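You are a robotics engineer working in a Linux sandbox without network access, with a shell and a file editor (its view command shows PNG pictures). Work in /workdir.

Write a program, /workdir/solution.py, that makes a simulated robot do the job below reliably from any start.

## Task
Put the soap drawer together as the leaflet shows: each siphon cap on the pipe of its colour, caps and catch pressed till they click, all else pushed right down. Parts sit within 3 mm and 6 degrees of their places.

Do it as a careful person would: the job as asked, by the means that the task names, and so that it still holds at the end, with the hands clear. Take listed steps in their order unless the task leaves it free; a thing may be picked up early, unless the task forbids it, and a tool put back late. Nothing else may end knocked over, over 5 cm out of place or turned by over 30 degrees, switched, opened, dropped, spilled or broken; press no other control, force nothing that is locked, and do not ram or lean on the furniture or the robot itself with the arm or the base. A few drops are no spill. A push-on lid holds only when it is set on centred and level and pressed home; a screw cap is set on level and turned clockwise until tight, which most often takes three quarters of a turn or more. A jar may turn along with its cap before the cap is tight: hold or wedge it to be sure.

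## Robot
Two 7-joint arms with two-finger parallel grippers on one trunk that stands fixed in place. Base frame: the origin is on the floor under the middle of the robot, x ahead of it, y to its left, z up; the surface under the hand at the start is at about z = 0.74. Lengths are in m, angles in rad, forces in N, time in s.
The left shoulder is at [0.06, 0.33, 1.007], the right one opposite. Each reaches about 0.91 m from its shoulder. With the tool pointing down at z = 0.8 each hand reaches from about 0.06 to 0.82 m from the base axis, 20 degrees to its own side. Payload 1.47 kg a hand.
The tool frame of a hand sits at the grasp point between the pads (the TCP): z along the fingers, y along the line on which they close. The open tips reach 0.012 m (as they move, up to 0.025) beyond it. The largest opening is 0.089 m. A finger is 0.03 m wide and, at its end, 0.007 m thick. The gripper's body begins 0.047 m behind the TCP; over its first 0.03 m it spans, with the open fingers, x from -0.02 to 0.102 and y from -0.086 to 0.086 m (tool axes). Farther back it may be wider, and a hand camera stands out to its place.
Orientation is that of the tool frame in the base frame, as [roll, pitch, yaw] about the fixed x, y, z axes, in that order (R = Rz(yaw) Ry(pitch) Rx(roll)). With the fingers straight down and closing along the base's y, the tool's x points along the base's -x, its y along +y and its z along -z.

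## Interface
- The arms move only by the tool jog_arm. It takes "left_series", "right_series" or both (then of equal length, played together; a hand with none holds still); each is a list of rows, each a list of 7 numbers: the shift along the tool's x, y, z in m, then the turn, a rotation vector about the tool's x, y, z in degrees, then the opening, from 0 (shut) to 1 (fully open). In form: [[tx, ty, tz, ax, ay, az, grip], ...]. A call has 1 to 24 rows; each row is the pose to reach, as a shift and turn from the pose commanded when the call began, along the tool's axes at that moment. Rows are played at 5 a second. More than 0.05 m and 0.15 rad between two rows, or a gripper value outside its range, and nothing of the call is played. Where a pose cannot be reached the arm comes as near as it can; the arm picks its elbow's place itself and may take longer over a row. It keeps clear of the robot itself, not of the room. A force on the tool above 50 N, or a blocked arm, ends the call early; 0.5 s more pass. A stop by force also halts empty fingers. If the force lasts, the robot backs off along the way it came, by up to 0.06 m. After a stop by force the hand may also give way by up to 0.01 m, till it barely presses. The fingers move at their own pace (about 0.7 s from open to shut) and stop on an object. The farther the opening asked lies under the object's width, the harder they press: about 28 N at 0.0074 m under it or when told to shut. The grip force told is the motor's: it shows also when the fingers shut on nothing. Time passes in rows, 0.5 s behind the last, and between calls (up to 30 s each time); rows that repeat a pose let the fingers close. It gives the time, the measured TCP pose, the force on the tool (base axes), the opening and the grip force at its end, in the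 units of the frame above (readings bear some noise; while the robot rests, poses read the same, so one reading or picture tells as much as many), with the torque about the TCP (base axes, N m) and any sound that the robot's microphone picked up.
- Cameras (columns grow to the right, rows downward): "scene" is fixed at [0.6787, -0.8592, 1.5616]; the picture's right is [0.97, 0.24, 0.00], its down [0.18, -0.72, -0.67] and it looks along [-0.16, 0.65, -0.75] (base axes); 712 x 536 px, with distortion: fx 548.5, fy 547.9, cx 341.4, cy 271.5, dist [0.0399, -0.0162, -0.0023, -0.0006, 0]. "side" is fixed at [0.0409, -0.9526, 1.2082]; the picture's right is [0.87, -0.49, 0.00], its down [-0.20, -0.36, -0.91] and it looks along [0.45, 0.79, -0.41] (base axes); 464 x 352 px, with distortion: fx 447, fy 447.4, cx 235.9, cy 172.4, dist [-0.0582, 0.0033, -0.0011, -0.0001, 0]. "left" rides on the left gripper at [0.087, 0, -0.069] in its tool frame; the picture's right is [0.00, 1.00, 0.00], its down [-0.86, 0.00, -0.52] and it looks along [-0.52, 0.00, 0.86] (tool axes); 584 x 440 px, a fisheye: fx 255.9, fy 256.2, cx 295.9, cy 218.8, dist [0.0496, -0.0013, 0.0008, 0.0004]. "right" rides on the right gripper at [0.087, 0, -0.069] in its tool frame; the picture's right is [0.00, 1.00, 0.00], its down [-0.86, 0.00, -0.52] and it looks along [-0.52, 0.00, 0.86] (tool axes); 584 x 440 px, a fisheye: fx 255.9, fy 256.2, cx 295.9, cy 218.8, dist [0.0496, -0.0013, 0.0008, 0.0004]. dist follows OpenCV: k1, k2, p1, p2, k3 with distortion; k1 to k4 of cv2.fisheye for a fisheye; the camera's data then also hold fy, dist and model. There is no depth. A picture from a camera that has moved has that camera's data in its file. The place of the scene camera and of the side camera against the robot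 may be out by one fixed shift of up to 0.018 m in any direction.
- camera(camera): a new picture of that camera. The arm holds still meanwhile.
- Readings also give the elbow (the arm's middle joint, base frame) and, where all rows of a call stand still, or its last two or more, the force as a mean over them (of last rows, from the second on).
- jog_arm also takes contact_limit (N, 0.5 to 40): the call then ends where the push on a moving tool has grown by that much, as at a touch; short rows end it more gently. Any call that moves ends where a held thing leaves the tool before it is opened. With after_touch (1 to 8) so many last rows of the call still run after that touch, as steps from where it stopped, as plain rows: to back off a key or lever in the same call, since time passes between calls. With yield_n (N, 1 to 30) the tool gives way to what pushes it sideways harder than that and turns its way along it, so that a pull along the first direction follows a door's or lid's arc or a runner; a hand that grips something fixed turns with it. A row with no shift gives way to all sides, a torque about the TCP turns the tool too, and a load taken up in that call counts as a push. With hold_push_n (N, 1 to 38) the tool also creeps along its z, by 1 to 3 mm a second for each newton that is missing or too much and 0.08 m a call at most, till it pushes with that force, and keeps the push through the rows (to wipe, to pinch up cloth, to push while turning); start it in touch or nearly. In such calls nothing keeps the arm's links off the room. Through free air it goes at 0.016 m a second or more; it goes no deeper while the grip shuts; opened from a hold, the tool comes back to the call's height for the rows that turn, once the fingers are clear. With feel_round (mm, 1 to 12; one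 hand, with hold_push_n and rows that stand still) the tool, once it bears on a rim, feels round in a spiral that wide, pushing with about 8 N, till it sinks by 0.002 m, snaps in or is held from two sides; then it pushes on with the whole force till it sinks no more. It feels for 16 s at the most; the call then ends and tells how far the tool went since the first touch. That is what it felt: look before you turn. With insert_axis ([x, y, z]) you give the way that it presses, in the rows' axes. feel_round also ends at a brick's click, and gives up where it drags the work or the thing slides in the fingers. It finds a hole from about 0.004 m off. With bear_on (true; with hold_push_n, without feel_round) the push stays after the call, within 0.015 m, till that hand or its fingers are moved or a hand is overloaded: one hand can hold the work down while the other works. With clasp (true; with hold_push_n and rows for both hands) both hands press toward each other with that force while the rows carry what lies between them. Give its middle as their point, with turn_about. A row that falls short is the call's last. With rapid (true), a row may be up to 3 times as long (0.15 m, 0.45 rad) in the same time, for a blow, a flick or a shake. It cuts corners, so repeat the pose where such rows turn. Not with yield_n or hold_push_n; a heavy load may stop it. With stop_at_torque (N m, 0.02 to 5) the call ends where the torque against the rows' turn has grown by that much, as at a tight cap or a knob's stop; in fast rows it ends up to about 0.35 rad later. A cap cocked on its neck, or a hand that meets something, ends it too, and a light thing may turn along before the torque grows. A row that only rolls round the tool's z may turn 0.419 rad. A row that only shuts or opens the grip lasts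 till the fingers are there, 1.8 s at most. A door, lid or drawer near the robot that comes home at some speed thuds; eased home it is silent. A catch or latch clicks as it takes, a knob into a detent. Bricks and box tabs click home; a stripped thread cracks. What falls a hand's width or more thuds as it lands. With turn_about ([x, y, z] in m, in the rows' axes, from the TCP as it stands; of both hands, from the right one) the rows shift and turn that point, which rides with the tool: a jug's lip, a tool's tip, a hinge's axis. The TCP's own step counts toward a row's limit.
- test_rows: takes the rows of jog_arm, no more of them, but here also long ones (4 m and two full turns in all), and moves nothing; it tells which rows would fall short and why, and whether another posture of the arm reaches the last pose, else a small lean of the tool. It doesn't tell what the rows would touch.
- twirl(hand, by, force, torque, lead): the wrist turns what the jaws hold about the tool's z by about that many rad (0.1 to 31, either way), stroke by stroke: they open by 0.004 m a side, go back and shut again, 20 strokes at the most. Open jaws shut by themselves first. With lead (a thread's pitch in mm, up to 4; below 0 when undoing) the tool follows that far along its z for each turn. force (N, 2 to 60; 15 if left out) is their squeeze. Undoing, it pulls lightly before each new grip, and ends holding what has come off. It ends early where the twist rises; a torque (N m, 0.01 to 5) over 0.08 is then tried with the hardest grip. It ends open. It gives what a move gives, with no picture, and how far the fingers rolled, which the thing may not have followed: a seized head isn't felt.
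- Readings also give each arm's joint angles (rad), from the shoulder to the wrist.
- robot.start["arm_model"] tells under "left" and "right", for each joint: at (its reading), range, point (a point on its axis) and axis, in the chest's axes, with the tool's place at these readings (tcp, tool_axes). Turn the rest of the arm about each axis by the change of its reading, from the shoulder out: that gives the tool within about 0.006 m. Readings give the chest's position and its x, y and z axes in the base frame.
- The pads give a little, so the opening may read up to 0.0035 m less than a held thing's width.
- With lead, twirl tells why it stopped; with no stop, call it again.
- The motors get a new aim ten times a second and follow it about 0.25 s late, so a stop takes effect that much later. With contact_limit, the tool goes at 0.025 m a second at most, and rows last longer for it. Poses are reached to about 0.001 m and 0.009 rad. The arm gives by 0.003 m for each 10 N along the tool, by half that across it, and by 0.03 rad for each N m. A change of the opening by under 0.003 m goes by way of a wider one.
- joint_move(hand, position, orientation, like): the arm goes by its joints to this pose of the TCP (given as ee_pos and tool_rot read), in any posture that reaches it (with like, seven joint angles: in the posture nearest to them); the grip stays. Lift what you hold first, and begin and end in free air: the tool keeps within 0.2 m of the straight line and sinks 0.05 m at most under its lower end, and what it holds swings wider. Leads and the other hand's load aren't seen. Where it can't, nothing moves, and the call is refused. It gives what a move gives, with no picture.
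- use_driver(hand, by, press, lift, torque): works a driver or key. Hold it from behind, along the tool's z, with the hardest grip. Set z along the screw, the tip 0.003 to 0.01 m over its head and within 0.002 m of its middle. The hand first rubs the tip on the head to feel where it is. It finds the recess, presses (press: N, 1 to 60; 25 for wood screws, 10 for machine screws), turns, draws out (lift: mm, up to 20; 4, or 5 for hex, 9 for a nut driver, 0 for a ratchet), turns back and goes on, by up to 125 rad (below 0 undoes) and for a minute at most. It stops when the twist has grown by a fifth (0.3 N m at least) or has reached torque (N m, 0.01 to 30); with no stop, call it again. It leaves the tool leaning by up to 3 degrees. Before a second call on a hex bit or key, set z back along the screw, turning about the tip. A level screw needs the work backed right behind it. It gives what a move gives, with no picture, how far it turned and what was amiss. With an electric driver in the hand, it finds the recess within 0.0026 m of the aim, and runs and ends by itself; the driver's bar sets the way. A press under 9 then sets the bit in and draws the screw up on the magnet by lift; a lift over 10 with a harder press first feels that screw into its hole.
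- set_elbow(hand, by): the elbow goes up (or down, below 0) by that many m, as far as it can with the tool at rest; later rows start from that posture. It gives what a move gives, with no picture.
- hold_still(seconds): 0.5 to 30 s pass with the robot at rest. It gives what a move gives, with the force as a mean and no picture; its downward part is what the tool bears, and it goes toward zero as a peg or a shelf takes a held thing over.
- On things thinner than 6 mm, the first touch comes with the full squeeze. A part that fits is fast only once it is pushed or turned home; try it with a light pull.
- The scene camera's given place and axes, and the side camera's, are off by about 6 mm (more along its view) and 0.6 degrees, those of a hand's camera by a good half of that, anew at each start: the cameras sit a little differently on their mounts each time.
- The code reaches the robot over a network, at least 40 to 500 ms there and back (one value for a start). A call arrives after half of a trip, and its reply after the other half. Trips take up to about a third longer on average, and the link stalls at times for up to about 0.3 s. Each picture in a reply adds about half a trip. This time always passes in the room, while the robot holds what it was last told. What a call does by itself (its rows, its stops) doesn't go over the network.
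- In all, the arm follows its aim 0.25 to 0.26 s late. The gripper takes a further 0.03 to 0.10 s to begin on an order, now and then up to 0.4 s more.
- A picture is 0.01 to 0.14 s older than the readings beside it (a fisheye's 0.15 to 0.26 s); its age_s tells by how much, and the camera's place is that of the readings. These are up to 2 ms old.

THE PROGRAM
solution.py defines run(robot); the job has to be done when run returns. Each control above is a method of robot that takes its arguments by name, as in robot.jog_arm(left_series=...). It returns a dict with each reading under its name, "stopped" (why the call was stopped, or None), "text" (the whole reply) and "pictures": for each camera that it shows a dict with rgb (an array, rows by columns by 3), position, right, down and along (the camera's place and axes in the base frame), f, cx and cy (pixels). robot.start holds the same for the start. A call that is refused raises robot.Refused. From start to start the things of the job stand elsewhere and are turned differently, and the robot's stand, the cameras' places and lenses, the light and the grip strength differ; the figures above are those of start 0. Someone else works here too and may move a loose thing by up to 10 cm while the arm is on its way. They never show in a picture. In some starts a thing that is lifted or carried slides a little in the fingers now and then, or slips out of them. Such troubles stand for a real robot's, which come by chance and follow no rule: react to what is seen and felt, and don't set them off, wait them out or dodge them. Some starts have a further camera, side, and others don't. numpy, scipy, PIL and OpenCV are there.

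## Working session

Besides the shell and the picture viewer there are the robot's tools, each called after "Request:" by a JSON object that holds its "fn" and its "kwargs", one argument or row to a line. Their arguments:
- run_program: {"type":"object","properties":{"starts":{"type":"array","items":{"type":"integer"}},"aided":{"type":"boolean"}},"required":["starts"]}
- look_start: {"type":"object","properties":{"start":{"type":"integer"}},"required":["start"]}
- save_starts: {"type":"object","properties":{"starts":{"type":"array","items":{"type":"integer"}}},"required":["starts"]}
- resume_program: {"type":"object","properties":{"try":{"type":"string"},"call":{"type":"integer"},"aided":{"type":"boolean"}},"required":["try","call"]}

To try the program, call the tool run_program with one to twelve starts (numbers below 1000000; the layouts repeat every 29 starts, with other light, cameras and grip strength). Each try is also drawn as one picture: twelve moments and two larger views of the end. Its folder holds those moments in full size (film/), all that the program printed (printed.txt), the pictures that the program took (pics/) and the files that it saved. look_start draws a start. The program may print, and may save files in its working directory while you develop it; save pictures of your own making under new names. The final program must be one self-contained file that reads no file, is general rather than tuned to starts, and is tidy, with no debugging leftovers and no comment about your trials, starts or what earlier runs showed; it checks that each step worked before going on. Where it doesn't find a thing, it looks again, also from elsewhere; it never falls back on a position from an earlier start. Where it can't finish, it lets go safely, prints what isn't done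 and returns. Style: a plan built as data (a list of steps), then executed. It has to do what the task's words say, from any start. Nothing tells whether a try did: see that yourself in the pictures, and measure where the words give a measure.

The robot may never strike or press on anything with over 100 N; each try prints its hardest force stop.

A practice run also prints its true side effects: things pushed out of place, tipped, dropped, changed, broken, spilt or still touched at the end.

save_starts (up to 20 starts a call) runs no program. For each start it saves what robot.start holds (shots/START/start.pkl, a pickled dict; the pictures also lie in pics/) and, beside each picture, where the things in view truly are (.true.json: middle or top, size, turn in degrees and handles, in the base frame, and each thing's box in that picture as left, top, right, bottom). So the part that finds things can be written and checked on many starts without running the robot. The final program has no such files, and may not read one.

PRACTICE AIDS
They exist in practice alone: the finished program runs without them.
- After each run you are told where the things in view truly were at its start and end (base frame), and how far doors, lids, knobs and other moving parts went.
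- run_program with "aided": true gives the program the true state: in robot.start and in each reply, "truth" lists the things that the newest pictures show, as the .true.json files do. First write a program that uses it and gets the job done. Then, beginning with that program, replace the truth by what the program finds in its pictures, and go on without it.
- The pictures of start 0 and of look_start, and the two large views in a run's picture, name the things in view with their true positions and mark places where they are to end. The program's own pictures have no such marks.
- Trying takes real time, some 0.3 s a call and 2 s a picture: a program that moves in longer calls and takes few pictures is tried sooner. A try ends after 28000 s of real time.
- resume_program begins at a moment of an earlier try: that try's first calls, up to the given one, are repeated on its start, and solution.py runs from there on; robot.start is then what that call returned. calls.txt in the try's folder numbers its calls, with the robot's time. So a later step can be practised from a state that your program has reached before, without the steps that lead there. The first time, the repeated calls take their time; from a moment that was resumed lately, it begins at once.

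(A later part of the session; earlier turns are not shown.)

```bash
cd /workdir && cmp solution.py clean_v2.txt && echo same; wc -l solution.py; cat ends.py; tail -3 ends.txt; ls runs | tail -15
```

```text
same
2270 solution.py
import numpy as np,sys
N='divider orange green cup sieve cover panel blue yellow catch'.split()
G=np.array([(5,0,768),(40.75,0,768),(-35.75,45.3,766),(-36,-40,762),(-35.75,73.2,764),(40.75,-51,794),(0,-110,775),(41,-28,768),(41,60,768),(41,113.6,779)])
sym=[360,180,180,180,180,360,360,0,0,180]; E=[]
for l in open('ends.txt'):
    s,r=l.split(' ',1); a=np.array([list(map(float,p.split())) for p in r.split('|')])
    def local(t):
        c,n=np.cos(np.radians(t)),np.sin(np.radians(t)); d=a[1:,:2]-a[0,:2]
        return np.c_[d[:,0]*c+d[:,1]*n,-d[:,0]*n+d[:,1]*c+8,a[1:,2]]-G
    e=min((local(a[0,3]+k) for k in np.linspace(-.5,.5,11)),key=lambda e:(e[[6,7,8,9]]**2).sum()); E.append(e)
    ang=[abs((x-a[0,3]+m/2)%m-m/2) if m else 0 for x,m in zip(a[1:,3],sym)]; d=np.linalg.norm(e,axis=1)
    print(s,'worst %.1f mm (%s), height %.0f mm, turn %.0f deg'%(d.max(),N[d.argmax()],abs(e[:,2]).max(),max(ang)),'OK' if d.max()<3 and max(ang)<6 else 'FAIL')
E=np.array(E)
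for n,m,s in zip(N,E.mean(0),E.std(0)): print(n,m.round(1),s.round(1))
299 536 44 766 -171|529 52 768 -171|494 46 768 -170|577 13 766 9|563 97 762 9|583 -15 764 -171|486 95 794 -170|516 161 775 -171|489 73 768 0|504 -14 768 0|513 -67 779 9
300 613 -56 766 174|609 -47 768 174|574 -43 768 175|646 -96 766 -6|653 -12 762 -5|643 -124 764 -5|578 7 794 174|624 62 775 174|576 -16 768 0|568 -104 768 0|562 -157 779 175
301 596 -73 766 90|605 -68 768 90|605 -32 768 90|558 -108 766 -91|644 -109 762 -91|530 -107 764 -91|655 -33 794 90|714 -74 775 90|633 -32 768 0|545 -31 768 0|491 -31 779 90
027_start311
027_start312
027_start313
028_start314
028_start315
028_start316
028_start317
028_start318
028_start321
028_start322
028_start326
028_start334
028_start337
028_start340
028_start341
```

View /workdir/runs/028_start326/film.png

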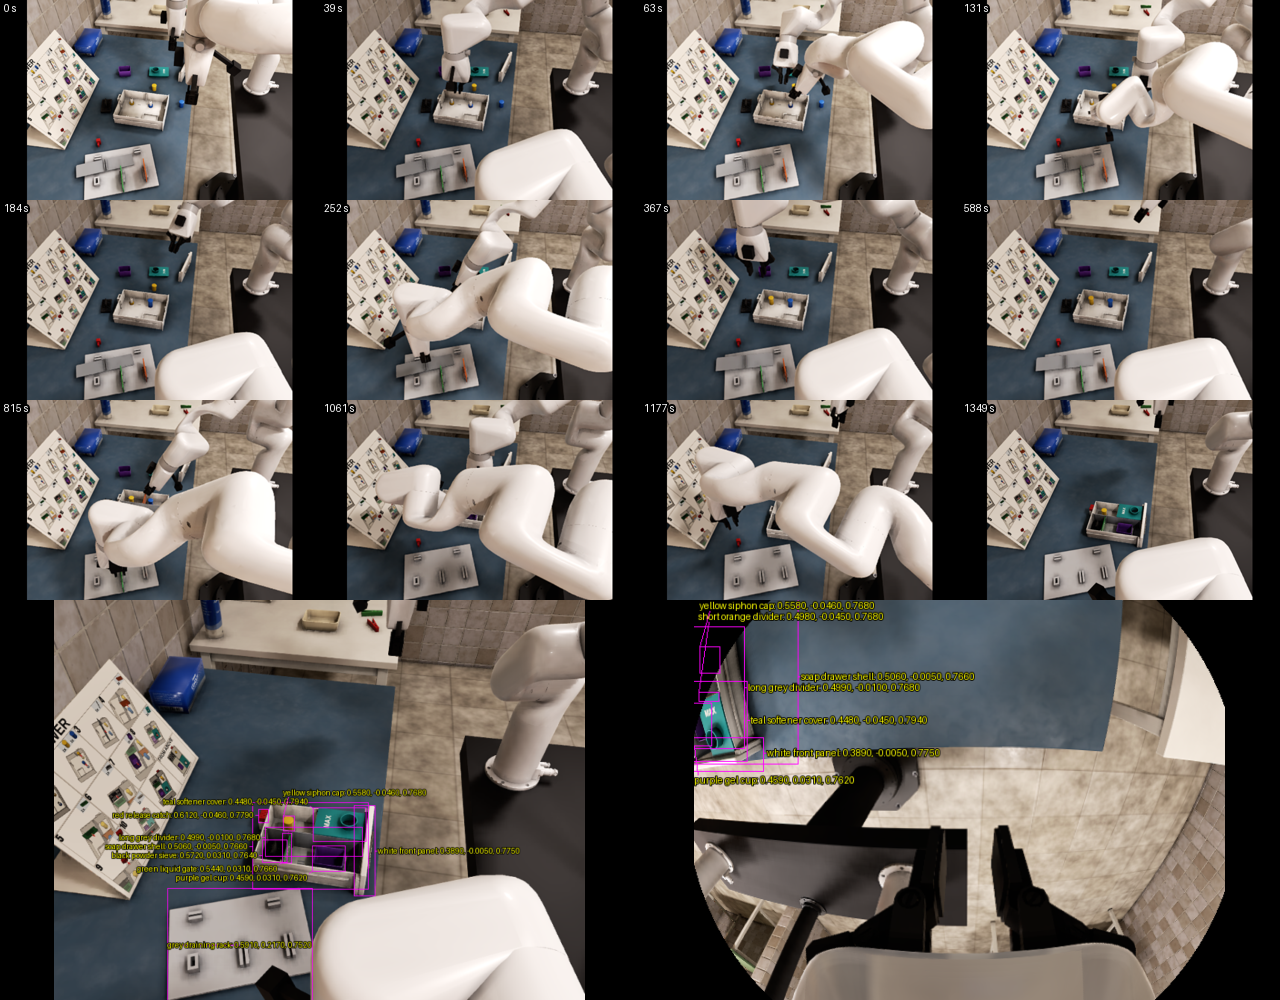

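```bash
cd /workdir && cp ends.txt ends_026.txt && cat > ends.txt <<'EOF'
314 588 11 766 -15|592 2 768 -15|626 -7 768 -15|564 57 766 -15|541 -26 762 -14|570 83 764 165|613 -57 794 -14|558 -103 775 -15|619 -34 768 0|641 51 768 0|655 103 779 165
315 585 -88 766 79|595 -85 768 79|601 -50 768 80|541 -116 766 78|625 -133 762 -102|514 -109 764 79|650 -61 794 79|701 -111 775 79|628 -55 768 0|542 -38 768 0|489 -27 779 -102
316 593 -66 766 89|602 -61 768 89|602 -25 768 91|556 -101 766 -92|641 -102 762 -91|528 -100 764 -91|653 -26 794 89|711 -67 775 89|630 -25 768 0|542 -24 768 0|488 -24 779 -91
317 535 94 766 -88|527 89 768 -88|528 53 768 92|572 131 766 -89|486 130 762 -88|599 132 764 92|478 52 794 -88|417 91 775 -88|500 53 768 0|588 55 768 0|642 56 779 92
318 550 65 766 -90|543 60 768 -90|543 24 768 -91|589 101 766 -89|502 101 762 -90|616 101 764 91|492 24 794 -90|432 65 775 -90|515 24 768 0|603 24 768 0|656 24 779 -90
321 604 17 766 99|611 23 768 99|605 58 768 -81|572 -25 766 99|657 -11 762 99|545 -29 764 -81|656 66 794 99|721 36 775 99|633 63 768 0|546 49 768 0|494 40 779 -81
322 602 11 766 -88|594 6 768 -88|595 -30 768 -88|639 48 766 92|552 46 762 92|666 50 764 -88|544 -31 794 -88|483 7 775 -88|567 -31 768 0|655 -28 768 0|708 -26 779 -88
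326 506 -5 766 -90|499 -10 768 -90|498 -45 768 -90|544 31 766 -90|459 31 762 90|572 31 764 -90|448 -45 794 -90|389 -5 775 -90|470 -46 768 0|558 -46 768 0|612 -46 779 -90
334 608 9 766 -90|600 4 768 -90|600 -31 768 -90|646 45 766 90|560 45 762 -91|672 44 764 -90|549 -32 794 -90|490 9 775 -90|572 -32 768 0|660 -32 768 0|713 -32 779 -91
337 587 -12 766 -104|578 -14 768 -104|569 -49 768 76|633 14 766 -104|549 35 762 -104|659 6 764 -105|521 -36 794 -104|473 17 775 -104|542 -43 768 0|628 -64 768 0|679 -78 779 76
340 615 -8 766 76|624 -6 768 76|632 30 768 -103|569 -34 766 76|653 -55 762 76|543 -29 764 -104|681 17 794 76|730 -36 775 76|659 23 768 0|574 44 768 0|522 57 779 -105
341 534 -127 766 -2|539 -135 768 -2|574 -136 768 -2|499 -88 766 178|496 -173 762 -2|501 -60 764 178|572 -187 794 -2|530 -245 775 -2|574 -164 768 0|577 -76 768 0|578 -23 779 178
EOF
python3 ends.py; for d in runs/028_*; do echo "== $d"; cat $d/printed.txt; done; python3 -m py_compile solution.py && echo compiles; grep -nE "open\(|truth|imwrite|np\.load|pickle|\.save" solution.py
```

```text
314 worst 1.4 mm (green), height 0 mm, turn 1 deg OK
315 worst 1.7 mm (cover), height 0 mm, turn 1 deg OK
316 worst 1.2 mm (sieve), height 0 mm, turn 2 deg OK
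317 worst 1.3 mm (cup), height 0 mm, turn 1 deg OK
318 worst 1.8 mm (green), height 0 mm, turn 1 deg OK
321 worst 1.2 mm (green), height 0 mm, turn 0 deg OK
322 worst 1.1 mm (sieve), height 0 mm, turn 0 deg OK
326 worst 1.2 mm (cover), height 0 mm, turn 0 deg OK
334 worst 1.4 mm (sieve), height 0 mm, turn 1 deg OK
337 worst 1.6 mm (cover), height 0 mm, turn 1 deg OK
340 worst 1.7 mm (sieve), height 0 mm, turn 1 deg OK
341 worst 1.0 mm (cup), height 0 mm, turn 0 deg OK
divider [-0.1 -0.   0. ] [0.5 0.6 0. ]
orange [-0.2  0.   0. ] [0.4 0.4 0. ]
green [-0.2  0.8  0. ] [0.4 0.6 0. ]
cup [-0.3  0.1  0. ] [0.4 0.5 0. ]
sieve [0.1 0.1 0. ] [0.9 0.6 0. ]
cover [-0.5  0.3  0. ] [0.6 0.6 0. ]
panel [-0.1 -0.1  0. ] [0.2 0.5 0. ]
blue [-0.1  0.1  0. ] [0.4 0.4 0. ]
yellow [-0.1  0.1  0. ] [0.3 0.4 0. ]
catch [-0.  -0.1  0. ] [0.3 0.5 0. ]
== runs/028_start314
yellow cap: the yellow cap is no longer where it was seen
The drawer is put together.
== runs/028_start315
The drawer is put together.
== runs/028_start316
The drawer is put together.
== runs/028_start317
The drawer is put together.
== runs/028_start318
The drawer is put together.
== runs/028_start321
long grey divider: the long grey divider has moved
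The drawer is put together.
== runs/028_start322
The drawer is put together.
== runs/028_start326
long grey divider: the long grey divider slipped out of the fingers
long grey divider: the long grey divider has moved
The drawer is put together.
== runs/028_start334
The drawer is put together.
== runs/028_start337
The drawer is put together.
== runs/028_start340
The drawer is put together.
== runs/028_start341
blue cap: the blue cap is no longer where it was seen
The drawer is put together.
compiles
```

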